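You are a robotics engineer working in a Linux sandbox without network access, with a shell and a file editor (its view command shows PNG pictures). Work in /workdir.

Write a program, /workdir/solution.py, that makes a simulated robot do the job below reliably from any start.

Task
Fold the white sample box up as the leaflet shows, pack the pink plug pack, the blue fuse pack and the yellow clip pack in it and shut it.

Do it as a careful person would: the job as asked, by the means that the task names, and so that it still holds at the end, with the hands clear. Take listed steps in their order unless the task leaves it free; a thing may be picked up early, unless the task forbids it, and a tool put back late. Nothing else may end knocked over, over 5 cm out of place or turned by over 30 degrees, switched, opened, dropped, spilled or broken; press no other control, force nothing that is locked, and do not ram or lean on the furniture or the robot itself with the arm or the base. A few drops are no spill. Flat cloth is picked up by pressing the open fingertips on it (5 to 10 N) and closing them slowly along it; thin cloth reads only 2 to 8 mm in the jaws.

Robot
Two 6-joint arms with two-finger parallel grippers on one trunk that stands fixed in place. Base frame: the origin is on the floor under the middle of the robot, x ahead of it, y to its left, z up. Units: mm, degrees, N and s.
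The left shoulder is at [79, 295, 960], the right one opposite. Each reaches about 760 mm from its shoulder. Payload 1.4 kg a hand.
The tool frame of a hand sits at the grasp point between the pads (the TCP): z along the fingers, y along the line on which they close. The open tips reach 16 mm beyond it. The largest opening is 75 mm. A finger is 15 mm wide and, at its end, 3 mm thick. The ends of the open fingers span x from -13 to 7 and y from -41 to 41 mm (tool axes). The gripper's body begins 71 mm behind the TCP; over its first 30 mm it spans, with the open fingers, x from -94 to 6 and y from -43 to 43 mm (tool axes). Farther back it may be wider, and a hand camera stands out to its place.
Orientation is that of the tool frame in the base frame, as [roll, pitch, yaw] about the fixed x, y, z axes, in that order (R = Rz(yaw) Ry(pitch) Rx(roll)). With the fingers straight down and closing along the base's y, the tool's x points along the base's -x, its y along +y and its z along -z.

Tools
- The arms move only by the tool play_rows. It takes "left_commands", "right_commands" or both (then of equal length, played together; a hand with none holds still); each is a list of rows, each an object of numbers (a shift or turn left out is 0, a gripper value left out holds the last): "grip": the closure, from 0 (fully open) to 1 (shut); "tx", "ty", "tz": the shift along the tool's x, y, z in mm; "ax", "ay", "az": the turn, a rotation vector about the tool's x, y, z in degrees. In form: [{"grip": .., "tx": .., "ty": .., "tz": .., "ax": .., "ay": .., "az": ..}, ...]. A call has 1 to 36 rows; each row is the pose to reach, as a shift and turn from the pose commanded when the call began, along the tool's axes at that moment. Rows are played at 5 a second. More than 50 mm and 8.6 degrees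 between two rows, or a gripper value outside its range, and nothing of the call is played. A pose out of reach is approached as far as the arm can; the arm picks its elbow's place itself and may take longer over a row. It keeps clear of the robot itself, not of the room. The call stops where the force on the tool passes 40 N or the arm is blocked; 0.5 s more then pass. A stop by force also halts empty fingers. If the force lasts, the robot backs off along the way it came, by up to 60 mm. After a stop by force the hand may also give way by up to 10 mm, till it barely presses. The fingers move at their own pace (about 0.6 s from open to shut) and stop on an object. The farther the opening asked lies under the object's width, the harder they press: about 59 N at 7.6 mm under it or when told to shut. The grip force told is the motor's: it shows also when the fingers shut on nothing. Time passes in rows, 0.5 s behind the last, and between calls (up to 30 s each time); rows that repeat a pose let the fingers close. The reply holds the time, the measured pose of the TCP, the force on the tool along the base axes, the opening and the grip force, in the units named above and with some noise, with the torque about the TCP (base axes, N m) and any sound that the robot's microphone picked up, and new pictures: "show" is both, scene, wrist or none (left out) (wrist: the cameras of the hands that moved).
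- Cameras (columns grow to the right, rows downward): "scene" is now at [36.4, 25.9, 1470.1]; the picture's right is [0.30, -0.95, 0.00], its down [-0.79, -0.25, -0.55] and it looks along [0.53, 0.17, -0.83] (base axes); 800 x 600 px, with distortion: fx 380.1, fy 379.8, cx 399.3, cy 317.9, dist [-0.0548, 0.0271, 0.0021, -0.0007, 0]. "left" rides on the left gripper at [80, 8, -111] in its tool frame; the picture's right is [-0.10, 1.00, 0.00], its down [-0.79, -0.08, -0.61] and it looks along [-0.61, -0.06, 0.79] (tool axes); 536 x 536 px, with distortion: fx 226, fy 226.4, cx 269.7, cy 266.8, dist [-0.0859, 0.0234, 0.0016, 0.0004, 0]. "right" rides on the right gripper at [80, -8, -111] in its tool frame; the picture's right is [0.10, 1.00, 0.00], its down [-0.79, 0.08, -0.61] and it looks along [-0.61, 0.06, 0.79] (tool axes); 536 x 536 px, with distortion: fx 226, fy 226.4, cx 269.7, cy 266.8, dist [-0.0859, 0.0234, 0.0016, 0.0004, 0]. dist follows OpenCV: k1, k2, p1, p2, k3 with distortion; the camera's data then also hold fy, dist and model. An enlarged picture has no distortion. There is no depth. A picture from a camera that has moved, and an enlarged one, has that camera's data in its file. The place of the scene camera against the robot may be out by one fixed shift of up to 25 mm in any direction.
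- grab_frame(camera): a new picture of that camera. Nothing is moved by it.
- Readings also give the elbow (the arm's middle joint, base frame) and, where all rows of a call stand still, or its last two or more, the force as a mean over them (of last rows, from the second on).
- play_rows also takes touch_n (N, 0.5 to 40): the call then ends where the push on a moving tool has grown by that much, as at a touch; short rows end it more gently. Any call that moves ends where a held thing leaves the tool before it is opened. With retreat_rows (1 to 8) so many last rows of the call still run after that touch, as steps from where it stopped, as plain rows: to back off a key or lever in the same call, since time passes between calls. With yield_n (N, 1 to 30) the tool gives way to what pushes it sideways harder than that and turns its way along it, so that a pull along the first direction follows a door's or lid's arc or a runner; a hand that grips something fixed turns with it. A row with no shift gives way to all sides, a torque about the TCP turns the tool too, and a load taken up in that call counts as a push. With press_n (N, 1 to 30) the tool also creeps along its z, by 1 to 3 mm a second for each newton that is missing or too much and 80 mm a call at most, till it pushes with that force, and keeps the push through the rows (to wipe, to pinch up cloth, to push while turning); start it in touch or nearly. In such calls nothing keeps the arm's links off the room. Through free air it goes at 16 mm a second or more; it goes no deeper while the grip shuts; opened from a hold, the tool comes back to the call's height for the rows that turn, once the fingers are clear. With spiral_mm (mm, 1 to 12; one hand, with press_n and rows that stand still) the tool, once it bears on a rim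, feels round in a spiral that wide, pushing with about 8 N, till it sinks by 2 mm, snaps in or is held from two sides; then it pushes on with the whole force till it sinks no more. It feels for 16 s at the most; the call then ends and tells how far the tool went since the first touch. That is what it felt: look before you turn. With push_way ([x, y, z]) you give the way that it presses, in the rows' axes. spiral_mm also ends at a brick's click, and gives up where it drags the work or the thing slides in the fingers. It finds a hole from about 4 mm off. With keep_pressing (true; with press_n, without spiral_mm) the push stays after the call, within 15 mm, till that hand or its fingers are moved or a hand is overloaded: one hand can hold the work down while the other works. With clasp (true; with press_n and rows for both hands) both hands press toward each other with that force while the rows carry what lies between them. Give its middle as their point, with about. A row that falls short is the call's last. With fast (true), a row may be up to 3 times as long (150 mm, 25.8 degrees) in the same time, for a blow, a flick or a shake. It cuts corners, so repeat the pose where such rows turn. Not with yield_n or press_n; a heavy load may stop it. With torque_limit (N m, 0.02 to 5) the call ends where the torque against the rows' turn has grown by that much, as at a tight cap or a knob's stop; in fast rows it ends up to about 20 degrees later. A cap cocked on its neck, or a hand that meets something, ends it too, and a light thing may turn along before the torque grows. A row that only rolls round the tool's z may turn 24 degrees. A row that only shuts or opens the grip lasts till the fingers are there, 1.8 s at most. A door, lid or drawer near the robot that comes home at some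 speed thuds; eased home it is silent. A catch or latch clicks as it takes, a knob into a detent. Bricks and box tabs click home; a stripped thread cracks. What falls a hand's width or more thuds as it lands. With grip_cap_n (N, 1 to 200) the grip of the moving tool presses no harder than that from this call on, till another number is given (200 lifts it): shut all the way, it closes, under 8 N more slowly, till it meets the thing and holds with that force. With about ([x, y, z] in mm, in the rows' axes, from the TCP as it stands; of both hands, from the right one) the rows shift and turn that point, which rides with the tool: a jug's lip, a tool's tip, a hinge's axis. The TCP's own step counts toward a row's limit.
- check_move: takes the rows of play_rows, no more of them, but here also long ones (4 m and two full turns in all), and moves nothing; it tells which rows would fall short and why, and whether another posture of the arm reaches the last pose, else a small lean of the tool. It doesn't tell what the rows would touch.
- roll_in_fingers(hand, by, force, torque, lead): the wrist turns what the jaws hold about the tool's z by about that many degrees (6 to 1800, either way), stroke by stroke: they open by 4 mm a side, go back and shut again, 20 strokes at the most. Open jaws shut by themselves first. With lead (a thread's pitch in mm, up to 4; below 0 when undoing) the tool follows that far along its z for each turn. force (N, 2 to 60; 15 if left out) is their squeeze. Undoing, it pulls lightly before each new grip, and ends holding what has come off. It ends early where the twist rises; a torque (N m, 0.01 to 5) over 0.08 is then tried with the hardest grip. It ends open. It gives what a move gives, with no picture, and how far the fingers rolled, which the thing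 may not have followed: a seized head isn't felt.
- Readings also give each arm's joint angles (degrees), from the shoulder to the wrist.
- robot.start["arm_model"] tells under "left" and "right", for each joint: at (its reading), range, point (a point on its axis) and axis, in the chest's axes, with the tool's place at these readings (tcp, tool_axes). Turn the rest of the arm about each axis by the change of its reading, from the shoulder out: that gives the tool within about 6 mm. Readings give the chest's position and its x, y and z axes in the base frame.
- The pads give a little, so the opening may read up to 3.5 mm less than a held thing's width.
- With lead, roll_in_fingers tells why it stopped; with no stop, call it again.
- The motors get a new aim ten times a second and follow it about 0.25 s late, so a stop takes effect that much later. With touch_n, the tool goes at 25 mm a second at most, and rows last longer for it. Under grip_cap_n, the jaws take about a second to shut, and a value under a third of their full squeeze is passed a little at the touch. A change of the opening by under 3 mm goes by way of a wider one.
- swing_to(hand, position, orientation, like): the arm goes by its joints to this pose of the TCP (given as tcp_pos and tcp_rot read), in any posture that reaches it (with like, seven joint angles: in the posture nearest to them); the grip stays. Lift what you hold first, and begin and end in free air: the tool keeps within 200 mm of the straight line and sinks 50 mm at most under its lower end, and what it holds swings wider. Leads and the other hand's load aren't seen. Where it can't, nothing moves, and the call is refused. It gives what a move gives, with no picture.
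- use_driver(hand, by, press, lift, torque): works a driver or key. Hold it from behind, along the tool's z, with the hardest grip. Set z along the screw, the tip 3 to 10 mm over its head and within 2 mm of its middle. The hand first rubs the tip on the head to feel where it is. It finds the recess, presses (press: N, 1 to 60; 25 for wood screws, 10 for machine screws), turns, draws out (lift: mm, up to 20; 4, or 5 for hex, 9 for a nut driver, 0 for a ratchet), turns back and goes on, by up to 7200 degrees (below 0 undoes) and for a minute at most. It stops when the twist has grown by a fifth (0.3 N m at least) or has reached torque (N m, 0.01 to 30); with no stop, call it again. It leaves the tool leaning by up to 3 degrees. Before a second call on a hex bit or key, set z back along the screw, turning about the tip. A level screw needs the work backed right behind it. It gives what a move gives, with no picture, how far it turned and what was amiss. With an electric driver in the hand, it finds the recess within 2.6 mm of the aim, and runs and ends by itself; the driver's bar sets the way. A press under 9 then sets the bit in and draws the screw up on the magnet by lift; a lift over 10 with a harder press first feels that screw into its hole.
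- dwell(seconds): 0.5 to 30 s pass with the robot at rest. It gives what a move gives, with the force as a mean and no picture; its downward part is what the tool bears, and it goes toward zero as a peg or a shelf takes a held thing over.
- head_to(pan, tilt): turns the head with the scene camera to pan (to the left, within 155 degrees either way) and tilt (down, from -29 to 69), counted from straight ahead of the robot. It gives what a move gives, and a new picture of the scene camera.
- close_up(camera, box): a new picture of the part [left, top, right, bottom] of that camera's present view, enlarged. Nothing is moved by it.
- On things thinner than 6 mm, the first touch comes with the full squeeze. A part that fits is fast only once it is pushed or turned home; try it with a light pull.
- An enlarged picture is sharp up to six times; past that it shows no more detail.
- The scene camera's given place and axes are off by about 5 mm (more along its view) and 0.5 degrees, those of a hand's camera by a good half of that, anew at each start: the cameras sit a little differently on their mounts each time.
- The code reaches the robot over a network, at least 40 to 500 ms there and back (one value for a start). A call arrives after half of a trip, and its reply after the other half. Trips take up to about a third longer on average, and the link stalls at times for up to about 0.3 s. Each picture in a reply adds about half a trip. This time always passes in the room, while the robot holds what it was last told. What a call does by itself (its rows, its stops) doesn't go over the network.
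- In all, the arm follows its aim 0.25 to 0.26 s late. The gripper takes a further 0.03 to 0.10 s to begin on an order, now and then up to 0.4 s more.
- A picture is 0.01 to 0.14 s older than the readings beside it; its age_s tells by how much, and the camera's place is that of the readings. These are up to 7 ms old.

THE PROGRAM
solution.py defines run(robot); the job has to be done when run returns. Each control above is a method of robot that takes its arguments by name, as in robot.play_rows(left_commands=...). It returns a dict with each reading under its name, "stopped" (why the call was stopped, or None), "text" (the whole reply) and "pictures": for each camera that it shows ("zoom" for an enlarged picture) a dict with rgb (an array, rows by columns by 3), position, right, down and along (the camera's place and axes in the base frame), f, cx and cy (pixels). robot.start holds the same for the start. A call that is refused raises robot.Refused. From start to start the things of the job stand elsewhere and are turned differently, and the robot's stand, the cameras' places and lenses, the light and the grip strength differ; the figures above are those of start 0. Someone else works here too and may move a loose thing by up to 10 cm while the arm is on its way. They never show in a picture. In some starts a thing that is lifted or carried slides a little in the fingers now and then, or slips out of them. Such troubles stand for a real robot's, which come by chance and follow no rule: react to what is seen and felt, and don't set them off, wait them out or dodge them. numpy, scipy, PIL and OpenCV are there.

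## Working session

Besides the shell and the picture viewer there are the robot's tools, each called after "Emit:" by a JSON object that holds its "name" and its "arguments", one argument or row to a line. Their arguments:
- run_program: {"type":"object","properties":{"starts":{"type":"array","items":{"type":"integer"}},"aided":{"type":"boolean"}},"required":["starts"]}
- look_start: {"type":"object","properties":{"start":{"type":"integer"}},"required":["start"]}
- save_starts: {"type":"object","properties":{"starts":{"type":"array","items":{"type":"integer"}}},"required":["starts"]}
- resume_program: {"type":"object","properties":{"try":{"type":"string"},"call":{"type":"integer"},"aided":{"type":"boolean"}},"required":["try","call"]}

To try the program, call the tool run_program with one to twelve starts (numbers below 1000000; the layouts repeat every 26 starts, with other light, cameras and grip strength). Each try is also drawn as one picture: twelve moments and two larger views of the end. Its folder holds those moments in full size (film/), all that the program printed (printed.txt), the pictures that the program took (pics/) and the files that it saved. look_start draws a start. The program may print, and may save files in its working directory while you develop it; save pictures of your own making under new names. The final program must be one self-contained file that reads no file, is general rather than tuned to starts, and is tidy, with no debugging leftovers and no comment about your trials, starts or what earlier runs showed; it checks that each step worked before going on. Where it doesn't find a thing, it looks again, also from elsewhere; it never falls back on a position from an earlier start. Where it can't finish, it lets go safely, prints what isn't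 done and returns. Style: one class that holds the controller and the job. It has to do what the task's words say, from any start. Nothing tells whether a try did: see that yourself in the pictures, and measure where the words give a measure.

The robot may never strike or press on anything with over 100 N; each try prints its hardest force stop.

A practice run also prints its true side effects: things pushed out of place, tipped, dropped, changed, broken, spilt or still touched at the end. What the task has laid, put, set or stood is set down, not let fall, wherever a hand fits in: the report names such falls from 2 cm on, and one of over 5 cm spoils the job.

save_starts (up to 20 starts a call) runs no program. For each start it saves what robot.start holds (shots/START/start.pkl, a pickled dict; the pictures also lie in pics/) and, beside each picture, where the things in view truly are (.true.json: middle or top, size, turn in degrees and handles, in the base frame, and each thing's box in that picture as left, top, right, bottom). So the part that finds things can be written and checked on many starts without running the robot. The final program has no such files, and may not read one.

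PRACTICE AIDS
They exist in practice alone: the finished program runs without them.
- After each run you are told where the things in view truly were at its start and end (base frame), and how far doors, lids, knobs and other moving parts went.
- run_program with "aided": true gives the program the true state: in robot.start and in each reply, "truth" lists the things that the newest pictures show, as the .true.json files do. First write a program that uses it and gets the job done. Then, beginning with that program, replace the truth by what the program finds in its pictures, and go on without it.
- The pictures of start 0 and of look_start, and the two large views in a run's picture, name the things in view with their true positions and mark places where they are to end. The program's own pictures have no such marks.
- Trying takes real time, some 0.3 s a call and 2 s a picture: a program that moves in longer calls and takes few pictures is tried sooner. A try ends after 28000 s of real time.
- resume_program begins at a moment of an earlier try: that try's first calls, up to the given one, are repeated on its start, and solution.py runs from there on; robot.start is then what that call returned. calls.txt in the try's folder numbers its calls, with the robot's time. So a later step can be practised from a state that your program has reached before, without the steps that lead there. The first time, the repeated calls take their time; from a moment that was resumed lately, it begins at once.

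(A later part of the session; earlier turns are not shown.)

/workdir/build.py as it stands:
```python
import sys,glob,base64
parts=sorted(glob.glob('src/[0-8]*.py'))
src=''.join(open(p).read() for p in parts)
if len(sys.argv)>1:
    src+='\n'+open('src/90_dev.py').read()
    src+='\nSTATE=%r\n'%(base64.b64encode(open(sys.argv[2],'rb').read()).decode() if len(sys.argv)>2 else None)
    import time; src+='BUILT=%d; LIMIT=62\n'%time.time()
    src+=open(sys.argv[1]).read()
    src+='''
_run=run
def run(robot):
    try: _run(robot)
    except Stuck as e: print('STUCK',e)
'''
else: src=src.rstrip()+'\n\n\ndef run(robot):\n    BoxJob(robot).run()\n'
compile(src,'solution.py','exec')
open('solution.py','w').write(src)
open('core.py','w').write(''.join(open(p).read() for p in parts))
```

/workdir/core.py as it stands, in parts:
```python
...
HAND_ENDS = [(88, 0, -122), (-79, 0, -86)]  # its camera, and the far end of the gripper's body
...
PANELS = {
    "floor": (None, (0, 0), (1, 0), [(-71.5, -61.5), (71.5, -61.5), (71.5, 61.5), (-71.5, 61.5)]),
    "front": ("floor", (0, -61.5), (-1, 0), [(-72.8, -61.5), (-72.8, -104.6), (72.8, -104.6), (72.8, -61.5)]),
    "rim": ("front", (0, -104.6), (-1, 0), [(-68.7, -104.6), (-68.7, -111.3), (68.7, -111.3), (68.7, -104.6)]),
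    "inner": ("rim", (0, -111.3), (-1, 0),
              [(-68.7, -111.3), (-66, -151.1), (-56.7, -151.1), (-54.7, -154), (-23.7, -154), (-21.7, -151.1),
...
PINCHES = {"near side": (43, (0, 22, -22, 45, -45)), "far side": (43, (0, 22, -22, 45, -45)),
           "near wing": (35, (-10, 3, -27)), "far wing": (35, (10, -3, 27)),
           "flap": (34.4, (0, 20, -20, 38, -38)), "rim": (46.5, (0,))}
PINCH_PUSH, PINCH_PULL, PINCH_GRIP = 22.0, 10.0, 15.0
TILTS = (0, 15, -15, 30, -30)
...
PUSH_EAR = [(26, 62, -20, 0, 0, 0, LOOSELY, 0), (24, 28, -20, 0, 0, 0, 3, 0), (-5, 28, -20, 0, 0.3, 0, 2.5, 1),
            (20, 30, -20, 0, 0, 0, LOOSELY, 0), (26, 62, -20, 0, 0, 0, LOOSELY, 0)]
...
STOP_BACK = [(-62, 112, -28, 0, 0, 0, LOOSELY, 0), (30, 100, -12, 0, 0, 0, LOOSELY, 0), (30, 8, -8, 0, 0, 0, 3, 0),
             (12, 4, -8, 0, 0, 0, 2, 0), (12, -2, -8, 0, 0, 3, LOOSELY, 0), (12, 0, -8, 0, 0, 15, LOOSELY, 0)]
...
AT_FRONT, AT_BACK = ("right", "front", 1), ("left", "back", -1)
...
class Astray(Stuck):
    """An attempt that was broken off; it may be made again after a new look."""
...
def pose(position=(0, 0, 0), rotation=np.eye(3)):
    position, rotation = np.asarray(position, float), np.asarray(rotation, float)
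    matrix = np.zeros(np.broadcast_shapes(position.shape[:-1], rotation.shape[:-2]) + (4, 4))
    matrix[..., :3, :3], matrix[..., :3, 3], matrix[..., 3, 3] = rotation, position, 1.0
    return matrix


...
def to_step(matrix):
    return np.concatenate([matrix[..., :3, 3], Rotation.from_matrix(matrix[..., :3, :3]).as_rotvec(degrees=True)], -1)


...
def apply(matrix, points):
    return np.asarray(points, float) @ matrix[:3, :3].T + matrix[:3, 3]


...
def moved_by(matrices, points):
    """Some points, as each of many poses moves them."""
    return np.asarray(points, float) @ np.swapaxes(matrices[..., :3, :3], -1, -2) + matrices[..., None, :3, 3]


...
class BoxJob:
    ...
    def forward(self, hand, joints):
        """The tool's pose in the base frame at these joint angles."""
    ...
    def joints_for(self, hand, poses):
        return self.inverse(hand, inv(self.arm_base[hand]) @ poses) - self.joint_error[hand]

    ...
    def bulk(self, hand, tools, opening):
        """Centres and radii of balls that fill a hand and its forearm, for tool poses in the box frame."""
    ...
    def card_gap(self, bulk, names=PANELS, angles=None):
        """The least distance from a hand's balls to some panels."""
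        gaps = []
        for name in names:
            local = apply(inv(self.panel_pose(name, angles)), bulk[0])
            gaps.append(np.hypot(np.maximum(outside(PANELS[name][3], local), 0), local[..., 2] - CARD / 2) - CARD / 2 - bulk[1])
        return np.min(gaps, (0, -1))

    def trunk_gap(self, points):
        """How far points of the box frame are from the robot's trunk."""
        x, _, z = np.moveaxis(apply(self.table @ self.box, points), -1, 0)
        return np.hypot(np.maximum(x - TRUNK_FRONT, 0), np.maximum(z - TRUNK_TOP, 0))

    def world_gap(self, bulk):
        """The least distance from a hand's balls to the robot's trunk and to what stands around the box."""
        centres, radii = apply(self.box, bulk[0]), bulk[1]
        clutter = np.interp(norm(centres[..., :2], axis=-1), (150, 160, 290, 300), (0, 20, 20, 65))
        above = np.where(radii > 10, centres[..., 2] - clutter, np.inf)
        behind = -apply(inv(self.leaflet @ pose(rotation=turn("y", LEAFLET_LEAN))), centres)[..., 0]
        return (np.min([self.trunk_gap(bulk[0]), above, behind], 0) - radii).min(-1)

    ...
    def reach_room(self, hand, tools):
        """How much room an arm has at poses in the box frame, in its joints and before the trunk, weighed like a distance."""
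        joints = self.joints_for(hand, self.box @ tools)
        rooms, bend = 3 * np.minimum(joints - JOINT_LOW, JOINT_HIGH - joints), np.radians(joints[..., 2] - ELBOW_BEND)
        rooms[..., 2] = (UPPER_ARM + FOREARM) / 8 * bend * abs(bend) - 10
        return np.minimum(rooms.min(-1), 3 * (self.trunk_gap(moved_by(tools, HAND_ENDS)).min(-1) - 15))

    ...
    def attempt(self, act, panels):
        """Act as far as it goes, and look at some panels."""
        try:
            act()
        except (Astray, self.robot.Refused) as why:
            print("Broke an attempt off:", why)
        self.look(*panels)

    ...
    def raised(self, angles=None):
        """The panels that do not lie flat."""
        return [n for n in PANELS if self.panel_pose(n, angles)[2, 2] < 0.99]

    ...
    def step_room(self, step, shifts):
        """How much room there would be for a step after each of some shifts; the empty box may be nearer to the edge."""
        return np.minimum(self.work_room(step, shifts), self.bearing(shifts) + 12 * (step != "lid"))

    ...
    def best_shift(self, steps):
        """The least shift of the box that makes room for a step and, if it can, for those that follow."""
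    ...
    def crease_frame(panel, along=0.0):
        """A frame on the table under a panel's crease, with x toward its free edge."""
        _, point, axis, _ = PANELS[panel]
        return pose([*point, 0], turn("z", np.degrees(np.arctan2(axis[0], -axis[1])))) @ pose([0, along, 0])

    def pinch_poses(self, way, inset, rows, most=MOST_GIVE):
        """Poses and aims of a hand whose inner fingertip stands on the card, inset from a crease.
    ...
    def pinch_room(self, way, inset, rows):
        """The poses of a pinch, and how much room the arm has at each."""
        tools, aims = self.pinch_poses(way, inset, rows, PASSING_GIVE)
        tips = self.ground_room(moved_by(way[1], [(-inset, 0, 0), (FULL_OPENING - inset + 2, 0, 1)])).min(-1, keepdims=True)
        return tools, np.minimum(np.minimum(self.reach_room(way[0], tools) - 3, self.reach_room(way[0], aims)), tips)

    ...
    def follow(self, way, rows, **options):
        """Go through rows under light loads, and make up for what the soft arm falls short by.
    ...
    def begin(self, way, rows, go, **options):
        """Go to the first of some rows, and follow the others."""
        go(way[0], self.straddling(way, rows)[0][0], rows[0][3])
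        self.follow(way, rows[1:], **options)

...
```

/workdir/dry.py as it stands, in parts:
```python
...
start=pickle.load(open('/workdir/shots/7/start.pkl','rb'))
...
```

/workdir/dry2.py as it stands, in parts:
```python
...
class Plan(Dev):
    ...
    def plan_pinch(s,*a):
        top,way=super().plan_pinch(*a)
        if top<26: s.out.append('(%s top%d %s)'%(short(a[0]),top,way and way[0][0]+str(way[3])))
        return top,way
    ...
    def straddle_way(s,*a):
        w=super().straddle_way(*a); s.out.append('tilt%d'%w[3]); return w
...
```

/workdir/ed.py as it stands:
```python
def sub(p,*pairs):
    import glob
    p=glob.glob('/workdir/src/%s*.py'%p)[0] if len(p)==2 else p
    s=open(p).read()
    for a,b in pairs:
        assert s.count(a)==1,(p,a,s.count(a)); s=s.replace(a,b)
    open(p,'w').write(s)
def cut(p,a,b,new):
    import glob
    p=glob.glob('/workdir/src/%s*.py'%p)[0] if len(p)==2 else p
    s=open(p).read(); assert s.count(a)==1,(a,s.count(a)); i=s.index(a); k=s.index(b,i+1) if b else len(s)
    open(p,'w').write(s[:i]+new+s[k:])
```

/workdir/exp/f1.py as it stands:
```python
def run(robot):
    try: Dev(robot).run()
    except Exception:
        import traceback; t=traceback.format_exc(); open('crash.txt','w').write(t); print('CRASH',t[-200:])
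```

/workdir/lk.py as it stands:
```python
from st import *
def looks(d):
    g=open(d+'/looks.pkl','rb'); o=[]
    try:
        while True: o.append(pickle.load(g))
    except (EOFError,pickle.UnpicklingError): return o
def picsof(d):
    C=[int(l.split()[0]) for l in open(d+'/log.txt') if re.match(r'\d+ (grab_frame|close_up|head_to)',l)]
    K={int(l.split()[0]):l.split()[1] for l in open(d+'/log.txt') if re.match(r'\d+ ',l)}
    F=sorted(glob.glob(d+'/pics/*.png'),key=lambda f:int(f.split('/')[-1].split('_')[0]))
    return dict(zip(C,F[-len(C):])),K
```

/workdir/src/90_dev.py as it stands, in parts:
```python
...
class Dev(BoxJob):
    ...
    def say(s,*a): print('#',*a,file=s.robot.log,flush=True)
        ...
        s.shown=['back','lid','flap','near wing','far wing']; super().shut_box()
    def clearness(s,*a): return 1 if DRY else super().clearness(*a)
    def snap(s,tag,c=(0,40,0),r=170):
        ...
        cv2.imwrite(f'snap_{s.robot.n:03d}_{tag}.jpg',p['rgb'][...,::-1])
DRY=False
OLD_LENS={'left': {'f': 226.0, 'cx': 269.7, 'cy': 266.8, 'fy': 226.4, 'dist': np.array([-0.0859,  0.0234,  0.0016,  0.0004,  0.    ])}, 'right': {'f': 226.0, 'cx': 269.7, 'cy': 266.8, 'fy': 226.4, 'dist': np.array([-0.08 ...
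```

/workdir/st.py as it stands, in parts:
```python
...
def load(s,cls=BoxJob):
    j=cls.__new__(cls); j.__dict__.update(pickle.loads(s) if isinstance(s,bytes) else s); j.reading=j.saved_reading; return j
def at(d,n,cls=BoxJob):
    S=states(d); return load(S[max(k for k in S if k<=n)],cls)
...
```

```bash
cd /workdir; cat > /tmp/e.py <<'E'
from lk import *
d='runs/082_start212'
L=open(d+'/log.txt').read().split('\n')
for l in L:
    if 'pinch flap' in l: print(l)
    if 'meet the robot' in l: print('   ',l[:4],l[l.index('row '):][:110])
j=at(d,343); j.setbacks=0
way=('left',j.crease_frame('flap',-20),-1,-15); print(way[1][:2,3])
for rows,most in (([(-2.3,70,0,22,10*t,0.45-0.3*t) for t in (.4,.7,1)],102),([(r,66,0,22,10,-.1) for r in (-2,3,9,16,23,30)],160),([(r,66,0,22,10,0) for r in (-2,3,9,16,23,30)],160)):
    t,a=j.pinch_poses(way,35.6,rows,most)
    print(j.trunk_gap(moved_by(t,HAND_ENDS)).min(-1), j.trunk_gap(moved_by(a,HAND_ENDS)).min(-1)); print(apply(j.table@j.box,moved_by(a,HAND_ENDS))[:,0].round().tolist())
j=at(d,400); j.setbacks=0
for along in PINCHES['flap'][1]:
  for flip in (1,-1):
    for tilt in TILTS:
        way=('left',j.crease_frame('flap',along),flip,tilt)
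        rows=[(r,70,0,22,10,0) for r in (-2,10,26)]
        t,room=j.pinch_room(way,35.6,rows)
        if room[0]>-10: print(along,flip,tilt,room,j.world_gap(j.bulk('left',t,60)))
E
PYTHONPATH=$PYTHONPATH:. python3 /tmp/e.py | cut -c1-170 | awk 'NR<26 || !/row|pinch/'
```

```text
#   pinch flap 30 ('left', array([ 20. , 217.6]), (-1, -15)) inset 36
    347  row 1 (row 1: the arm would meet the robot's body; short by 10.0 mm and 2.0 degrees)"] 
#   pinch flap 30 ('left', array([ 20. , 217.6]), (-1, -15)) inset 36
    355  row 8 (row 8: the arm would meet the robot's body; short by 6.0 mm and 1.0 degrees)"] 
    356  row 1 (row 1: the arm would meet the robot's body; short by 35.0 mm and 6.0 degrees)"] 
#   pinch flap 30 ('left', array([ 38. , 217.6]), (-1, -30)) inset 36
    364  row 6 (row 6: the arm would meet the robot's body; short by 9.0 mm and 2.0 degrees)"] 
    365  row 1 (row 1: the arm would meet the robot's body; short by 35.0 mm and 7.0 degrees)"] 
#   pinch flap 30 ('left', array([ 38. , 217.6]), (-1, -30)) inset 36
    373  row 6 (row 6: the arm would meet the robot's body; short by 10.0 mm and 2.0 degrees)"] 
    374  row 1 (row 1: the arm would meet the robot's body; short by 35.0 mm and 7.0 degrees)"] 
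#   pinch flap 30 ('left', array([ 38. , 217.6]), (-1, -30)) inset 36
    382  row 6 (row 6: the arm would meet the robot's body; short by 12.0 mm and 2.0 degrees)"] 
    383  row 1 (row 1: the arm would meet the robot's body; short by 36.0 mm and 7.0 degrees)"] 
#   pinch flap 30 ('left', array([ 38. , 217.6]), (-1, -30)) inset 36
    391  row 6 (row 6: the arm would meet the robot's body; short by 12.0 mm and 2.0 degrees)"] 
    392  row 1 (row 1: the arm would meet the robot's body; short by 36.0 mm and 7.0 degrees)"] 
#   pinch flap 30 ('left', array([ 38. , 217.6]), (-1, -30)) inset 36
    400  row 6 (row 6: the arm would meet the robot's body; short by 12.0 mm and 2.0 degrees)"] 
    401  row 1 (row 1: the arm would meet the robot's body; short by 36.0 mm and 7.0 degrees)"] 
#   pinch flap 30 ('left', array([ 38. , 217.6]), (-1, -30)) inset 36
    409  row 6 (row 6: the arm would meet the robot's body; short by 13.0 mm and 2.0 degrees)"] 
    410  row 1 (row 1: the arm would meet the robot's body; short by 35.0 mm and 6.0 degrees)"] 
#   pinch flap 30 ('left', array([ 38. , 217.6]), (-1, -30)) inset 36
    418  row 6 (row 6: the arm would meet the robot's body; short by 13.0 mm and 2.0 degrees)"] 
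[ 20.  217.6]
[51.5 51.5 51.5] [14.1 16.1 18.1]
[[182.0, 322.0, 852.0], [184.0, 318.0, 852.0], [186.0, 314.0, 852.0]]
[52.4 56.2 60.8 66.3 71.7 77.1] [18.3 25.  34.7 47.8 62.3 77.5]
[[186.0, 314.0, 852.0], [193.0, 305.0, 854.0], [203.0, 293.0, 854.0], [216.0, 279.0, 852.0], [230.0, 263.0, 847.0], [245.0, 246.0, 840.0]]
[52.4 56.2 60.8 66.3 71.7 77.1] [18.8 25.6 35.4 48.6 63.1 78.3]
[[187.0, 313.0, 852.0], [194.0, 304.0, 854.0], [203.0, 292.0, 854.0], [217.0, 278.0, 852.0], [231.0, 262.0, 847.0], [246.0, 245.0, 840.0]]
-20 -1 0 [-8.3 -8.3 -8.3] [34.7 43.2 42.1]
-20 -1 15 [-8.3 -8.3 -8.3] [20.7 21.8 16. ]
-20 -1 30 [-8.3 -8.3 -8.3] [-4.5 -3.1 -6.7]
-38 -1 0 [23.8 23.8 23.8] [42.4 43.2 35.6]
-38 -1 15 [23.8 23.8 23.8] [20.7 21.8 16. ]
-38 -1 -15 [17.5 23.8 23.8] [26.8 37.7 45.6]
-38 -1 30 [23.8 23.8 23.8] [-4.5 -3.1 -6.7]
```

```bash
cd /workdir; cat > /tmp/e.py <<'E'
from lk import *
d='runs/082_start212'
for n,al,tl,sh in ((346,-20,-15,10),(354,-20,-15,35),(363,-38,-30,35)):
    j=at(d,n); way=('left',j.crease_frame('flap',al),-1,tl)
    t,a=j.pinch_poses(way,35.6,[(-2.3,70,0,22,4,0.33)],102)
    m=lambda p: moved_by(j.forward('left',j.joints_for('left',j.box@p)),HAND_ENDS)[0,0]
    w=norm((a-t)[0,:3,3]); b=j.pinch_poses(way,35.6,[(-2,70,0,22,10,0)],160)[1]
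    print(m(t),m(a),'limit',m(a)+(m(t)-m(a))*sh/w,'plan row',m(b),'table',apply(j.table@j.box,moved_by(a,HAND_ENDS))[0,0])
E
PYTHONPATH=$PYTHONPATH:. python3 /tmp/e.py; grep -l "meet the robot" runs/07[2-9]*/log.txt
```

```text
[218.6 351.6 863.8] [181.  333.  854.3] limit [186.4 335.7 855.7] plan row [184.7 325.6 854.9] table [182.1 322.  851.5]
[207.5 338.4 863.8] [171.5 321.2 856.2] limit [190.9 330.5 860.3] plan row [176.6 314.8 856.6] table [172.6 310.3 853.3]
[198.1 328.7 831.1] [134.1 304.1 833.2] limit [156.5 312.7 832.5] plan row [137.4 299.5 833.8] table [135.1 293.2 829.9]
runs/073_start10/log.txt
runs/073_start5/log.txt
```

```bash
cd /workdir; grep -h 'pinch flap' runs/07[5-9]*/log.txt runs/08[12]*/log.txt | sed 's/inset.*//; s/.*flap [-0-9]* //' | sort | uniq -c | sort -rn; grep -c 'out of reach$' runs/07[5-9]*/log.txt runs/08[12]*/log.txt | grep -v ':0'; grep -h ASTRAY runs/07[7-9]*/log.txt runs/08[12]*/log.txt | sed 's/.*ASTRAY//' | sort | uniq -c | sort -rn
```

```text
    114 ('left', array([-20. , 217.6]), (-1, 0)) 
     52 ('left', array([  0. , 217.6]), (-1, 0)) 
     14 ('left', array([ 38. , 217.6]), (-1, -30)) 
      6 ('left', array([ 20. , 217.6]), (-1, -15)) 
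runs/081_start43/log.txt:1
     64  Astray the left hand was stopped
     21  Astray the right hand was stopped
     14  Astray something was in the right hand's way
      8  Astray the front wall's end would not turn over
      7  Astray the pink plug pack is not where it was
      7  Astray something was in the left hand's way
      6  Astray the arms were stopped
      3  Astray the pink plug pack was missed
      3  Astray the blue fuse pack is not where it was
      3  Astray a wing of the lid has caught on a side
      1  Astray the yellow clip pack was missed
      1  Astray the yellow clip pack is not where it was
      1  Astray the left hand did not get to its place
      1  Astray the box's near side is out of reach
      1  Astray the box has moved
```

```bash
cd /workdir; cat > /tmp/e.py <<'E'
from ed import *
sub('00',('(0, 20, -20, 38, -38)','(0, 20, -20, 38)'))
sub('15',('HAND_ENDS)).min(-1) - 15))','HAND_ENDS)).min(-1) - 25))'))
sub('90',('''    def clearness(s,*a)''','''    forced=0
    def lot(s): return int(abs(s.robot.start['right_tcp_pos'][0])*10+abs(s.robot.start['left_tcp_pos'][1])*10) if not DRY else 0
    def right_ear(s,ear):
        if FORCE and ear.startswith(('near','far')[s.lot()//2%2]):
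            hand, crease, flip, tilt = s.straddle_way("lid", AT_BACK); s.say('FORCED EAR',ear,s.angle[ear])
            s.attempt(lambda:s.begin((hand, pose([30 * np.sign(PANELS[ear][1][0]), 0, 0]) @ crease, flip, tilt), PUSH_EAR, s.approach),[])
        super().right_ear(ear)
    def turn_lid(s,*a):
        super().turn_lid(*a)
        if FORCE and not s.forced and s.lot()%2==0:
            s.forced=1; s.say('FORCED LID')
            s.follow(a[1],STOP_BACK[:2])
            if DRY: s.angle.update(back=52,lid=45)
            raise Astray('forced')
    def clearness(s,*a)'''),('DRY=False\n','DRY=False; FORCE=True\n'))
from lk import *
for n in (343,400):
    j=at('runs/082_start212',n); j.setbacks=0; t=time.time()
    print('room',j.step_room('flap',pose()[None]))
    s=j.best_shift(('flap','lid')); print(to_step(s)); j.box=j.box@s
    print('room',j.step_room('flap',pose()[None]),j.step_room('lid',pose()[None]))
    top,way=j.plan_pinch('flap',35.6,(70,60)); print(top,way and (way[0],way[1][:2,3],way[2:]),time.time()-t)
E
PYTHONPATH=$PYTHONPATH:. python3 /tmp/e.py; python3 build.py exp/f1.py; OMP_NUM_THREADS=1 OPENBLAS_NUM_THREADS=1 timeout 280 python3 dry2.py 10 11 | cut -c1-420; grep -A14 'FORCED EAR' /tmp/dry/10/log.txt | grep '^#' | cut -c1-120; grep -A150 'FORCED LID' /tmp/dry/10/log.txt | grep '^#' | cut -c1-100 | head -24
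```

```text
room [17.]
[ 0.  0.  0.  0.  0. -6.]
room [24.4] [12.4]
30 ('left', array([  0. , 217.6]), (-1, 0)) 5.0857861042022705
room [-8.3]
[ 12. -15.   0.   0.   0.   0.]
room [24.9] [12.9]
-99 ('left', array([ 20. , 217.6]), (-1, 0)) 5.834174156188965
10: NS75 FS75 FBE56 NBE34 FFE41 NFE14 rim41 front20 tilt8 front20 tilt8 NW56 FW75 flap75 lid36 p7l lid36 b3r lid36 y4r lid36 tilt-8 tilt12 tilt-8 tilt12 tilt-8 tilt12 tilt-8 || end [363. 131.  -7.] edge+101 37s sim985 Broke an attempt off: forced / 
11: NS91 FS91 FBE56 NBE36 FFE-3 SLIDE[-24, 0, 0] >17 NFE37 rim43 front21 tilt24 front21 tilt24 NW67 FW67 flap67 lid32 p7l lid32 b-1l lid32 y5l lid32 tilt-8 tilt28 tilt-8 tilt28 tilt-8 tilt28 tilt-8 || end [376. 175.  12.] edge+106 38s sim1039 Broke an attempt off: forced / 
# FORCED EAR near back ear 88
#   follow left [ 26  62 -20   0   0   0]
#   off [ 1.6 -3.4  3.8]
# 380 LOOK t781/36/34 1.0  [-0.6  0.   0. ]  
# 382 LOOK t781/36/34 1.0 1.0 c1.00 [-0.6  0.   0. ] NBE=88 
# FORCED LID
#   follow left [ 30 100 -12   0   0   0]
#   off [ 2.4 -2.   3.1]
# 443   ASTRAY Astray forced
# 448 LOOK t889/37/35 1.0 1.0 c1.00 [-0.6  0.   0. ] back=52 lid=45 
#   way lid ('right', 'front', 1) 12
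#   way lid ('left', 'back', -1) -8
#   follow right [-3.3 27.   0.   0.   0.   0. ]
#   off [ 0.5 -0.6 -2.4]
#   follow right [-3.3 27.   0.   0.   0.  12. ]
#   off [ 35.7 -19.9 -49.5]
#   follow left [ 20.   54.  -36.    0.    2.5   0.5]
#   off [-1.7  0.7 -0.2]
#   follow right [-11.2  51.3 -48.   22.    1.5   0. ]
#   off [-5.7  0.7  6.6]
#   follow left [-70  92 -28   0   1   2]
#   off [ 1.5 -0.3 -0.6]
#   follow right [-36.  112.9 -33.   34.    1.3   2.2]
#   off [  4.4  -5.2 -11.9]
#   follow left [12  0 -8  0  0 15]
#   off [  9.3  35.6 -34.2]
#   tuck play 8.3
#   follow right [-36.7  70.6 -51.5  27.    4.4   2. ]
#   off [ 1.9  0.5 -0.6]
```

```bash
cd /workdir; cat > /tmp/e.py <<'E'
from lk import *
for n,s in ((343,pose()),(400,pose([12,-15,0]))):
  j=at('runs/082_start212',n); j.setbacks=0; j.box=j.box@s; print(n,{k:round(v) for k,v in j.angle.items() if 'wing' in k},j.raised()[-3:])
  for along in PINCHES['flap'][1]:
   for flip in (1,-1):
    for tilt in TILTS:
        way=('left',j.crease_frame('flap',along),flip,tilt)
        rows=[(r,70,0,22,10,0) for r in (-2,10,26)]
        t,room=j.pinch_room(way,35.6,rows); b=j.bulk('left',t,60)
        if room[0]>-5: print(along,flip,tilt,room,j.world_gap(b),j.card_gap(b,['far wing']))
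  top,way=j.plan_pinch('flap',35.6,(70,60)); print(top,way and (way[0],way[1][:2,3],way[2:]))
E
PYTHONPATH=$PYTHONPATH:. python3 /tmp/e.py
```

```text
343 {'far wing': 94, 'near wing': 93} ['near front ear', 'near back ear', 'near wing']
-20 -1 0 [27.2 27.2 27.2] [42.4 43.2 37.9] [ 0.9  0.6 -1.6]
-20 -1 15 [27.2 27.2 27.2] [20.7 21.8 16. ] [-5.5 -5.5 -6.7]
-20 -1 30 [27.2 27.2 27.2] [-4.5 -3.1 -6.7] [-8.7 -8.7 -8.9]
-99 ('left', array([ 20. , 217.6]), (-1, 0))
400 {'far wing': 94, 'near wing': 93} ['near front ear', 'near back ear', 'near wing']
-20 -1 0 [26.6 26.6 26.6] [42.4 43.2 55.6] [ 0.9  0.6 -1.6]
-20 -1 15 [26.6 26.6 26.6] [20.7 21.8 22. ] [-5.5 -5.5 -6.7]
-20 -1 -15 [-3.8 26.6 26.6] [28.3 39.1 54.3] [10.2 10.2  8.8]
-20 -1 30 [26.6 26.6 26.6] [-4.5 -3.1 -6.7] [-8.7 -8.7 -8.9]
-99 ('left', array([ 20. , 217.6]), (-1, 0))
```

```bash
cd /workdir; cat > /tmp/e.py <<'E'
from ed import *
sub('00',('(0, 20, -20, 38)','(-20, 0, 20)'))
from lk import *
for n in (343,400):
    j=at('runs/082_start212',n); j.setbacks=0; t=time.time()
    print('room',j.step_room('flap',pose()[None]))
    s=j.best_shift(('flap','lid')); print(to_step(s)); j.box=j.box@s
    print('room',j.step_room('flap',pose()[None]),j.step_room('lid',pose()[None]))
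    top,way=j.plan_pinch('flap',35.6,(70,60)); print(top,way and (way[0],way[1][:2,3],way[2:]),time.time()-t)
# rooms at recorded states under the new trunk limit
for d in sorted(glob.glob('runs/08[12]_start*')):
    seen=set(); out=[]
    for l in looks(d):
        p=l['panels'] and l['panels'][0]
        p='front' if l['panels']==('rim','front') else p
        if not p or p in seen or ' ear' in p: continue
        seen.add(p); j=load(l['state']); j.setbacks=0
        r=j.step_room(p,pose()[None])[0]
        if r<3: out.append('%s %.0f'%(p,r))
    print(d[5:],out)
E
PYTHONPATH=$PYTHONPATH:. python3 /tmp/e.py
```

```text
room [-9.7]
[ 0.  0.  0.  0.  0. -6.]
room [24.4] [12.4]
30 ('left', array([  0. , 217.6]), (-1, 0)) 5.450414657592773
room [-44.]
[12.  0.  0.  0.  0. -6.]
room [12.2] [13.3]
30 ('left', array([  0. , 217.6]), (-1, 0)) 5.477197885513306
081_start156 []
081_start165 []
081_start25 []
081_start39 []
081_start40 ['flap -1']
081_start41 []
081_start42 []
081_start43 []
081_start47 []
081_start48 []
081_start49 []
081_start50 ['front -3']
082_start209 []
082_start210 []
082_start211 []
082_start212 ['near wing 2', 'flap -10']
082_start213 []
082_start217 []
082_start219 []
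082_start67 []
082_start73 []
082_start74 []
082_start75 ['front 3']
082_start76 ['far side 3', 'front -5']
```

```bash
cd /workdir; python3 build.py; cp solution.py final_083.py; awk 'length>130' solution.py; python3 build.py exp/f1.py
```

```text
(no output)
```

Emit:
{"name": "run_program", "arguments": {
  "starts": [243,238,239,232,234,240,242,244,246,65,66,68]
}}

```text
start 243: the program ran to its end; ended at 1852 s after 641 calls; force stops 0; side effects: none; picture: runs/083_start243/film.png
truly, at the start (base frame, mm): white sample box middle [549.0, 150.0, 751.0], turned 26.0 degrees; pink plug pack middle [502.0, -50.0, 759.0], turned -83.0 degrees; white sample box inside top [548.0, 151.0, 753.0], turned 26.0 degrees; blue fuse pack middle [547.0, -133.0, 759.0], turned -83.0 degrees; yellow clip pack middle [610.0, -67.0, 759.0], turned -86.0 degrees; white sample box left back ear middle [429.0, 184.0, 751.0], turned to 0.0 degrees (shut 90.0, open 0.0); white sample box left lid wing middle [403.0, 261.0, 751.0], turned to 0.0 degrees (shut 90.0, open 0.0); white sample box left side middle [465.0, 109.0, 751.0], turned to -0.0 degrees (shut 90.0, open 0.0); white sample box lid middle [478.0, 295.0, 751.0], turned to -0.0 degrees (shut 90.0, open 0.0); white sample box back wall middle [513.0, 225.0, 751.0], turned to -0.0 degrees (shut 90.0, open 0.0); blue trial plug middle [505.0, -215.0, 794.0], turned -90.0 degrees; white sample box lid flap middle [446.0, 361.0, 751.0], turned to 0.0 degrees (shut 90.0, open 0.0); white sample box left front ear middle [502.0, 33.0, 751.0], turned to -0.0 degrees (shut 90.0, open 0.0); red trial plug middle [505.0, -280.0, 794.0], turned -90.0 degrees; white sample box right lid wing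 middle [552.0, 333.0, 751.0], turned to 0.0 degrees (shut 90.0, open 0.0); white sample box right back ear middle [596.0, 265.0, 751.0], turned to 0.0 degrees (shut 90.0, open 0.0)
truly, at the end (base frame, mm): white sample box middle [507.0, 91.0, 751.0], turned 21.0 degrees; pink plug pack middle [488.0, 62.0, 762.0], turned 20.0 degrees; white sample box inside top [506.0, 92.0, 753.0], turned 21.0 degrees; blue fuse pack middle [474.0, 108.0, 762.0], turned 21.0 degrees; yellow clip pack middle [535.0, 114.0, 762.0], turned -70.0 degrees; orange pilot light middle [490.0, -440.0, 789.0], turned -90.0 degrees; white sample box left back ear middle [441.0, 129.0, 773.0], turned to 89.3 degrees (shut 90.0, open 0.0); white sample box back wall middle [484.0, 150.0, 773.0], turned to 87.0 degrees (shut 90.0, open 0.0); red trial plug middle [505.0, -280.0, 794.0], turned -90.0 degrees; white sample box right back ear middle [530.0, 162.0, 773.0], turned to 89.3 degrees (shut 90.0, open 0.0); blue trial plug middle [505.0, -215.0, 794.0], turned -90.0 degrees; white sample box lid middle [504.0, 98.0, 796.0], turned to 91.9 degrees (shut 90.0, open 0.0); pin fit test work board middle [560.0, -440.0, 765.0], turned -90.0 degrees; white sample box left lid wing middle [443.0, 72.0, 780.0], turned to 94.3 degrees (shut 90.0, open 0.0); white sample box left side middle [439.0, 65.0, 773.0], turned to 88.9 degrees (shut 90.0, open 0.0); white sample box right lid wing middle [566.0, 118.0, 780.0], turned to 97.3 degrees (shut 90.0, open 0.0)
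truly, parts that move: white sample box left back ear turns from 90 (shut) to 0 (open) degrees: 0 at the start, 0 to 157 on the way, 89.3 at the end; white sample box left lid wing turns from 90 (shut) to 0 (open) degrees: 0 at the start, 0 to 159.9 on the way, 94.3 at the end; white sample box left side turns from 90 (shut) to 0 (open) degrees: -0 at the start, -0 to 131.2 on the way, 88.9 at the end; white sample box lid turns from 90 (shut) to 0 (open) degrees: -0 at the start, -0.2 to 91.9 on the way, 91.9 at the end; white sample box back wall turns from 90 (shut) to 0 (open) degrees: -0 at the start, -0.2 to 90.7 on the way, 87 at the end; white sample box lid flap turns from 90 (shut) to 0 (open) degrees: 0 at the start, 0 to 103.1 on the way, 87.3 at the end; white sample box left front ear turns from 90 (shut) to 0 (open) degrees: -0 at the start, -0.1 to 149.9 on the way, 89.5 at the end; white sample box right lid wing turns from 90 (shut) to 0 (open) degrees: 0 at the start, 0 to 164.2 on the way, 97.3 at the end
Broke an attempt off: the left hand was stopped
The box is folded, packed and shut.

start 238: the program ran to its end; ended at 2188 s after 806 calls; force stops 0; side effects: none; picture: runs/083_start238/film.png
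truly, at the start (base frame, mm): white sample box middle [448.0, 196.0, 751.0], turned 16.0 degrees; pink plug pack middle [422.0, -119.0, 759.0], turned -90.0 degrees; white sample box inside top [447.0, 197.0, 753.0], turned 16.0 degrees; blue fuse pack middle [515.0, -10.0, 759.0], turned -71.0 degrees; yellow clip pack middle [415.0, -15.0, 759.0], turned -84.0 degrees; orange pilot light middle [390.0, -440.0, 789.0], turned -90.0 degrees; white sample box left side middle [358.0, 170.0, 751.0], turned to -0.0 degrees (shut 90.0, open 0.0); white sample box left front ear middle [381.0, 88.0, 751.0], turned to -0.0 degrees (shut 90.0, open 0.0); white sample box left back ear middle [336.0, 250.0, 751.0], turned to 0.0 degrees (shut 90.0, open 0.0); red trial plug middle [405.0, -280.0, 794.0], turned -90.0 degrees; white sample box front wall middle [470.0, 115.0, 751.0], turned to -0.0 degrees (shut 90.0, open 0.0); pin fit test work board middle [460.0, -440.0, 765.0], turned -90.0 degrees; white sample box wall top middle [477.0, 92.0, 751.0], turned to -0.0 degrees (shut 90.0, open 0.0); white sample box back wall middle [425.0, 276.0, 751.0], turned to -0.0 degrees (shut 90.0, open 0.0); white sample box inner wall middle [484.0, 68.0, 751.0], turned to 0.0 degrees (shut 90.0, open 0.0); white sample box left lid wing middle [323.0, 331.0, 751.0], turned to 0.0 degrees (shut 90.0, open 0.0)
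truly, at the end (base frame, mm): white sample box middle [397.0, 159.0, 751.0], turned 16.0 degrees; pink plug pack middle [417.0, 190.0, 762.0], turned 15.0 degrees; white sample box inside top [397.0, 161.0, 753.0], turned 16.0 degrees; blue fuse pack middle [429.0, 141.0, 762.0], turned -165.0 degrees; yellow clip pack middle [367.0, 136.0, 762.0], turned -74.0 degrees; orange pilot light middle [390.0, -440.0, 789.0], turned -90.0 degrees; white sample box back wall middle [380.0, 219.0, 773.0], turned to 87.0 degrees (shut 90.0, open 0.0); white sample box left back ear middle [335.0, 202.0, 773.0], turned to 89.5 degrees (shut 90.0, open 0.0); white sample box right back ear middle [426.0, 228.0, 773.0], turned to 89.5 degrees (shut 90.0, open 0.0); red trial plug middle [405.0, -280.0, 794.0], turned -90.0 degrees; white sample box lid middle [395.0, 166.0, 795.0], turned to 92.1 degrees (shut 90.0, open 0.0); pin fit test work board middle [460.0, -440.0, 765.0], turned -90.0 degrees; white sample box left lid wing middle [333.0, 145.0, 780.0], turned to 94.0 degrees (shut 90.0, open 0.0); white sample box right lid wing middle [459.0, 181.0, 780.0], turned to 95.4 degrees (shut 90.0, open 0.0); blue trial plug middle [405.0, -215.0, 794.0], turned -90.0 degrees; white sample box left side middle [328.0, 139.0, 773.0], turned to 89.0 degrees (shut 90.0, open 0.0)
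truly, parts that move: white sample box left side turns from 90 (shut) to 0 (open) degrees: -0 at the start, -0 to 133.2 on the way, 89 at the end; white sample box left front ear turns from 90 (shut) to 0 (open) degrees: -0 at the start, -0 to 145.9 on the way, 89.5 at the end; white sample box left back ear turns from 90 (shut) to 0 (open) degrees: 0 at the start, 0 to 159.2 on the way, 89.5 at the end; white sample box front wall turns from 90 (shut) to 0 (open) degrees: -0 at the start, -0 to 90.7 on the way, 89.4 at the end; white sample box wall top turns from 90 (shut) to 0 (open) degrees: -0 at the start, -0 to 93.1 on the way, 79.8 at the end; white sample box back wall turns from 90 (shut) to 0 (open) degrees: -0 at the start, -0.3 to 90.8 on the way, 87 at the end; white sample box inner wall turns from 90 (shut) to 0 (open) degrees: 0 at the start, 0 to 110.7 on the way, 99.1 at the end; white sample box left lid wing turns from 90 (shut) to 0 (open) degrees: 0 at the start, 0 to 159.7 on the way, 94 at the end
Broke an attempt off: the left hand was stopped
Broke an attempt off: the left hand was stopped
Broke an attempt off: the pink plug pack is not where it was
Broke an attempt off: forced
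The box is folded, packed and shut.

start 239: the program ran to its end; ended at 1344 s after 528 calls; force stops 0; side effects: none; picture: runs/083_start239/film.png
truly, at the start (base frame, mm): white sample box middle [423.0, 189.0, 751.0], turned 12.0 degrees; pink plug pack middle [380.0, -50.0, 759.0], turned -110.0 degrees; white sample box inside top [422.0, 190.0, 753.0], turned 12.0 degrees; blue fuse pack middle [460.0, -130.0, 759.0], turned 178.0 degrees; yellow clip pack middle [494.0, -60.0, 759.0], turned -109.0 degrees; white sample box left side middle [331.0, 170.0, 751.0], turned to -0.0 degrees (shut 90.0, open 0.0); blue trial plug middle [405.0, -215.0, 794.0], turned -90.0 degrees; white sample box left back ear middle [315.0, 251.0, 751.0], turned to 0.0 degrees (shut 90.0, open 0.0); white sample box left front ear middle [349.0, 86.0, 751.0], turned to -0.0 degrees (shut 90.0, open 0.0); white sample box back wall middle [406.0, 270.0, 751.0], turned to -0.0 degrees (shut 90.0, open 0.0); white sample box front wall middle [439.0, 107.0, 751.0], turned to -0.0 degrees (shut 90.0, open 0.0); white sample box wall top middle [444.0, 83.0, 751.0], turned to -0.0 degrees (shut 90.0, open 0.0); red trial plug middle [405.0, -280.0, 794.0], turned -90.0 degrees; white sample box inner wall middle [449.0, 59.0, 751.0], turned to 0.0 degrees (shut 90.0, open 0.0); white sample box left lid wing middle [308.0, 332.0, 751.0], turned to 0.0 degrees (shut 90.0, open 0.0); white sample box right side middle [514.0, 207.0, 751.0], turned to -0.0 degrees (shut 90.0, open 0.0)
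truly, at the end (base frame, mm): white sample box middle [406.0, 170.0, 751.0], turned 16.0 degrees; pink plug pack middle [373.0, 190.0, 762.0], turned -165.0 degrees; white sample box inside top [405.0, 171.0, 753.0], turned 16.0 degrees; blue fuse pack middle [386.0, 139.0, 762.0], turned -164.0 degrees; yellow clip pack middle [439.0, 170.0, 762.0], turned -75.0 degrees; orange pilot light middle [390.0, -440.0, 789.0], turned -90.0 degrees; white sample box back wall middle [388.0, 230.0, 773.0], turned to 87.0 degrees (shut 90.0, open 0.0); white sample box left back ear middle [344.0, 212.0, 773.0], turned to 89.4 degrees (shut 90.0, open 0.0); red trial plug middle [405.0, -280.0, 794.0], turned -90.0 degrees; white sample box right back ear middle [435.0, 239.0, 773.0], turned to 89.4 degrees (shut 90.0, open 0.0); white sample box lid middle [404.0, 177.0, 796.0], turned to 91.6 degrees (shut 90.0, open 0.0); pin fit test work board middle [460.0, -440.0, 765.0], turned -90.0 degrees; white sample box left lid wing middle [341.0, 155.0, 780.0], turned to 95.0 degrees (shut 90.0, open 0.0); white sample box right lid wing middle [467.0, 192.0, 780.0], turned to 96.5 degrees (shut 90.0, open 0.0); blue trial plug middle [405.0, -215.0, 794.0], turned -90.0 degrees; white sample box left side middle [337.0, 150.0, 773.0], turned to 88.9 degrees (shut 90.0, open 0.0)
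truly, parts that move: white sample box left side turns from 90 (shut) to 0 (open) degrees: -0 at the start, -0 to 130.3 on the way, 88.9 at the end; white sample box left back ear turns from 90 (shut) to 0 (open) degrees: 0 at the start, 0 to 157 on the way, 89.4 at the end; white sample box left front ear turns from 90 (shut) to 0 (open) degrees: -0 at the start, -0 to 143.5 on the way, 89.5 at the end; white sample box back wall turns from 90 (shut) to 0 (open) degrees: -0 at the start, -0.3 to 90.7 on the way, 87 at the end; white sample box front wall turns from 90 (shut) to 0 (open) degrees: -0 at the start, -0 to 90.7 on the way, 89.4 at the end; white sample box wall top turns from 90 (shut) to 0 (open) degrees: -0 at the start, -0 to 97 on the way, 81.4 at the end; white sample box inner wall turns from 90 (shut) to 0 (open) degrees: 0 at the start, 0 to 108.2 on the way, 97.6 at the end; white sample box left lid wing turns from 90 (shut) to 0 (open) degrees: 0 at the start, 0 to 161 on the way, 95 at the end
Broke an attempt off: the left hand was stopped
Broke an attempt off: forced
The box is folded, packed and shut.

start 232: the program ran to its end; ended at 1139 s after 405 calls; force stops 1, the hardest at 40 N; side effects: none; picture: runs/083_start232/film.png
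truly, at the start (base frame, mm): white sample box middle [504.0, 247.0, 751.0], turned 4.0 degrees; pink plug pack middle [450.0, -13.0, 759.0], turned 176.0 degrees; white sample box inside top [503.0, 249.0, 753.0], turned 4.0 degrees; blue fuse pack middle [428.0, 52.0, 759.0], turned 2.0 degrees; yellow clip pack middle [525.0, -5.0, 759.0], turned -74.0 degrees; white sample box left back ear middle [405.0, 322.0, 751.0], turned to 0.0 degrees (shut 90.0, open 0.0); white sample box left side middle [411.0, 240.0, 751.0], turned to -0.0 degrees (shut 90.0, open 0.0); blue trial plug middle [455.0, -165.0, 794.0], turned -90.0 degrees; white sample box left lid wing middle [408.0, 404.0, 751.0], turned to 0.0 degrees (shut 90.0, open 0.0); white sample box left front ear middle [417.0, 155.0, 751.0], turned to -0.0 degrees (shut 90.0, open 0.0); white sample box back wall middle [497.0, 330.0, 751.0], turned to -0.0 degrees (shut 90.0, open 0.0); red trial plug middle [455.0, -230.0, 794.0], turned -90.0 degrees; white sample box lid middle [491.0, 408.0, 751.0], turned to -0.0 degrees (shut 90.0, open 0.0); white sample box front wall middle [510.0, 164.0, 751.0], turned to -0.0 degrees (shut 90.0, open 0.0); white sample box wall top middle [512.0, 139.0, 751.0], turned to -0.0 degrees (shut 90.0, open 0.0); white sample box lid flap middle [486.0, 481.0, 751.0], turned to 0.0 degrees (shut 90.0, open 0.0)
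truly, at the end (base frame, mm): white sample box middle [455.0, 150.0, 752.0], turned 12.0 degrees; pink plug pack middle [454.0, -27.0, 759.0], turned -174.0 degrees; white sample box inside top [455.0, 152.0, 753.0], turned 12.0 degrees; blue fuse pack middle [432.0, 5.0, 759.0], turned 9.0 degrees; yellow clip pack middle [533.0, 1.0, 759.0], turned -80.0 degrees; white sample box lid flap middle [406.0, 380.0, 752.0], turned to 0.0 degrees (shut 90.0, open 0.0); white sample box left lid wing middle [340.0, 293.0, 752.0], turned to -0.0 degrees (shut 90.0, open 0.0); white sample box lid middle [422.0, 308.0, 752.0], turned to 0.0 degrees (shut 90.0, open 0.0); orange pilot light middle [440.0, -390.0, 789.0], turned -90.0 degrees; white sample box left back ear middle [393.0, 196.0, 777.0], turned to 92.0 degrees (shut 90.0, open 0.0); white sample box right lid wing middle [502.0, 328.0, 752.0], turned to 0.1 degrees (shut 90.0, open 0.0); white sample box back wall middle [438.0, 232.0, 751.0], turned to 0.0 degrees (shut 90.0, open 0.0); white sample box right back ear middle [495.0, 216.0, 778.0], turned to 96.3 degrees (shut 90.0, open 0.0); white sample box left side middle [381.0, 134.0, 773.0], turned to 78.3 degrees (shut 90.0, open 0.0); red trial plug middle [455.0, -230.0, 794.0], turned -90.0 degrees; pin fit test work board middle [510.0, -390.0, 765.0], turned -90.0 degrees
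truly, parts that move: white sample box left back ear turns from 90 (shut) to 0 (open) degrees: 0 at the start, -0.1 to 156.2 on the way, 92 at the end; white sample box left side turns from 90 (shut) to 0 (open) degrees: -0 at the start, -0 to 133.7 on the way, 78.3 at the end; white sample box left lid wing turns from 90 (shut) to 0 (open) degrees: 0 at the start, 0 to 0 on the way, -0 at the end; white sample box left front ear turns from 90 (shut) to 0 (open) degrees: -0 at the start, -0.1 to 141 on the way, 82.6 at the end; white sample box back wall turns from 90 (shut) to 0 (open) degrees: -0 at the start, -0.9 to 0.3 on the way, 0 at the end; white sample box lid turns from 90 (shut) to 0 (open) degrees: -0 at the start, -0.1 to 0.3 on the way, 0 at the end; white sample box front wall turns from 90 (shut) to 0 (open) degrees: -0 at the start, -0.1 to 28.8 on the way, 8.7 at the end; white sample box wall top turns from 90 (shut) to 0 (open) degrees: -0 at the start, -0 to 12 on the way, 1.9 at the end
Broke an attempt off: the left hand was stopped
Broke an attempt off: the left hand was stopped
FRONT FAILED
Stopped: the box's front wall would not rise. Not done: locking the front wall, folding the lid's wings and flap, packing, shutting the box.

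start 234: the program ran to its end; ended at 1707 s after 608 calls; force stops 4, the hardest at 40 N; side effects: none; picture: runs/083_start234/film.png
truly, at the start (base frame, mm): white sample box middle [509.0, 208.0, 751.0], turned -24.0 degrees; pink plug pack middle [416.0, -76.0, 759.0], turned 49.0 degrees; white sample box inside top [510.0, 209.0, 753.0], turned -24.0 degrees; blue fuse pack middle [567.0, -78.0, 759.0], turned 167.0 degrees; yellow clip pack middle [564.0, -9.0, 759.0], turned -68.0 degrees; orange pilot light middle [440.0, -390.0, 789.0], turned -90.0 degrees; white sample box left front ear middle [389.0, 168.0, 751.0], turned to -0.0 degrees (shut 90.0, open 0.0); white sample box left side middle [424.0, 246.0, 751.0], turned to -0.0 degrees (shut 90.0, open 0.0); white sample box inner wall middle [455.0, 86.0, 751.0], turned to 0.0 degrees (shut 90.0, open 0.0); white sample box wall top middle [465.0, 109.0, 751.0], turned to -0.0 degrees (shut 90.0, open 0.0); pin fit test work board middle [510.0, -390.0, 765.0], turned -90.0 degrees; white sample box front wall middle [475.0, 132.0, 751.0], turned to -0.0 degrees (shut 90.0, open 0.0); red trial plug middle [455.0, -230.0, 794.0], turned -90.0 degrees; pin fit tester middle [558.0, -390.0, 780.0], turned -90.0 degrees; white sample box left back ear middle [458.0, 321.0, 751.0], turned to 0.0 degrees (shut 90.0, open 0.0); blue trial plug middle [455.0, -165.0, 794.0], turned -90.0 degrees
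truly, at the end (base frame, mm): white sample box middle [507.0, 99.0, 751.0], turned 158.0 degrees; pink plug pack middle [472.0, 117.0, 762.0], turned -22.0 degrees; white sample box inside top [506.0, 97.0, 753.0], turned 158.0 degrees; blue fuse pack middle [499.0, 142.0, 762.0], turned -22.0 degrees; yellow clip pack middle [542.0, 99.0, 762.0], turned -110.0 degrees; orange pilot light middle [440.0, -390.0, 789.0], turned -90.0 degrees; red trial plug middle [455.0, -230.0, 794.0], turned -90.0 degrees; white sample box right front ear middle [487.0, 169.0, 773.0], turned to 89.5 degrees (shut 90.0, open 0.0); pin fit test work board middle [510.0, -390.0, 765.0], turned -90.0 degrees; white sample box right side middle [440.0, 125.0, 773.0], turned to 90.0 degrees (shut 90.0, open 0.0); white sample box wall top middle [529.0, 153.0, 794.0], turned to 93.8 degrees (shut 90.0, open 0.0); white sample box front wall middle [530.0, 156.0, 773.0], turned to 89.3 degrees (shut 90.0, open 0.0); white sample box inner wall middle [527.0, 149.0, 773.0], turned to 85.2 degrees (shut 90.0, open 0.0); pin fit tester middle [558.0, -390.0, 780.0], turned -90.0 degrees; blue trial plug middle [455.0, -165.0, 794.0], turned -90.0 degrees; white sample box right back ear middle [442.0, 63.0, 773.0], turned to 91.1 degrees (shut 90.0, open 0.0)
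truly, parts that move: white sample box left front ear turns from 90 (shut) to 0 (open) degrees: -0 at the start, -0 to 141.2 on the way, 89.5 at the end; white sample box left side turns from 90 (shut) to 0 (open) degrees: -0 at the start, -0 to 131.7 on the way, 89.6 at the end; white sample box inner wall turns from 90 (shut) to 0 (open) degrees: 0 at the start, 0 to 106.9 on the way, 85.2 at the end; white sample box wall top turns from 90 (shut) to 0 (open) degrees: -0 at the start, -0 to 97.9 on the way, 93.8 at the end; white sample box front wall turns from 90 (shut) to 0 (open) degrees: -0 at the start, -0 to 90.7 on the way, 89.3 at the end; white sample box left back ear turns from 90 (shut) to 0 (open) degrees: 0 at the start, 0 to 158.7 on the way, 93.2 at the end; white sample box left lid wing turns from 90 (shut) to 0 (open) degrees: 0 at the start, 0 to 163.9 on the way, 97.3 at the end; white sample box back wall turns from 90 (shut) to 0 (open) degrees: -0 at the start, -0.7 to 1.3 on the way, 1.1 at the end
Broke an attempt off: the left hand was stopped
Broke an attempt off: the left hand was stopped
Broke an attempt off: the left hand was stopped
Broke an attempt off: the left hand was stopped
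Broke an attempt off: the pink plug pack was missed
PACK FAILED
Broke an attempt off: the blue fuse pack was missed
PACK FAILED
Broke an attempt off: the left hand did not get to its place
PACK FAILED
Stopped: the box was lost from sight. Not done: shutting the box.

start 240: the program ran to its end; ended at 1806 s after 631 calls; force stops 2, the hardest at 40 N; side effects: none; picture: runs/083_start240/film.png
truly, at the start (base frame, mm): white sample box middle [481.0, 126.0, 751.0], turned -21.0 degrees; pink plug pack middle [459.0, -168.0, 759.0], turned -96.0 degrees; white sample box inside top [482.0, 128.0, 753.0], turned -21.0 degrees; blue fuse pack middle [565.0, -115.0, 759.0], turned -118.0 degrees; yellow clip pack middle [398.0, -67.0, 759.0], turned 91.0 degrees; blue trial plug middle [455.0, -265.0, 794.0], turned -90.0 degrees; white sample box left front ear middle [364.0, 80.0, 751.0], turned to -0.0 degrees (shut 90.0, open 0.0); white sample box left side middle [394.0, 160.0, 751.0], turned to -0.0 degrees (shut 90.0, open 0.0); red trial plug middle [455.0, -330.0, 794.0], turned -90.0 degrees; white sample box wall top middle [443.0, 25.0, 751.0], turned to -0.0 degrees (shut 90.0, open 0.0); white sample box front wall middle [451.0, 48.0, 751.0], turned to -0.0 degrees (shut 90.0, open 0.0); white sample box inner wall middle [434.0, 2.0, 751.0], turned to 0.0 degrees (shut 90.0, open 0.0); white sample box left back ear middle [424.0, 237.0, 751.0], turned to 0.0 degrees (shut 90.0, open 0.0); white twin adaptor middle [557.0, -300.0, 786.0], turned -90.0 degrees; white sample box back wall middle [511.0, 204.0, 751.0], turned to -0.0 degrees (shut 90.0, open 0.0); white sample box left lid wing middle [463.0, 309.0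, 751.0], turned to 0.0 degrees (shut 90.0, open 0.0)
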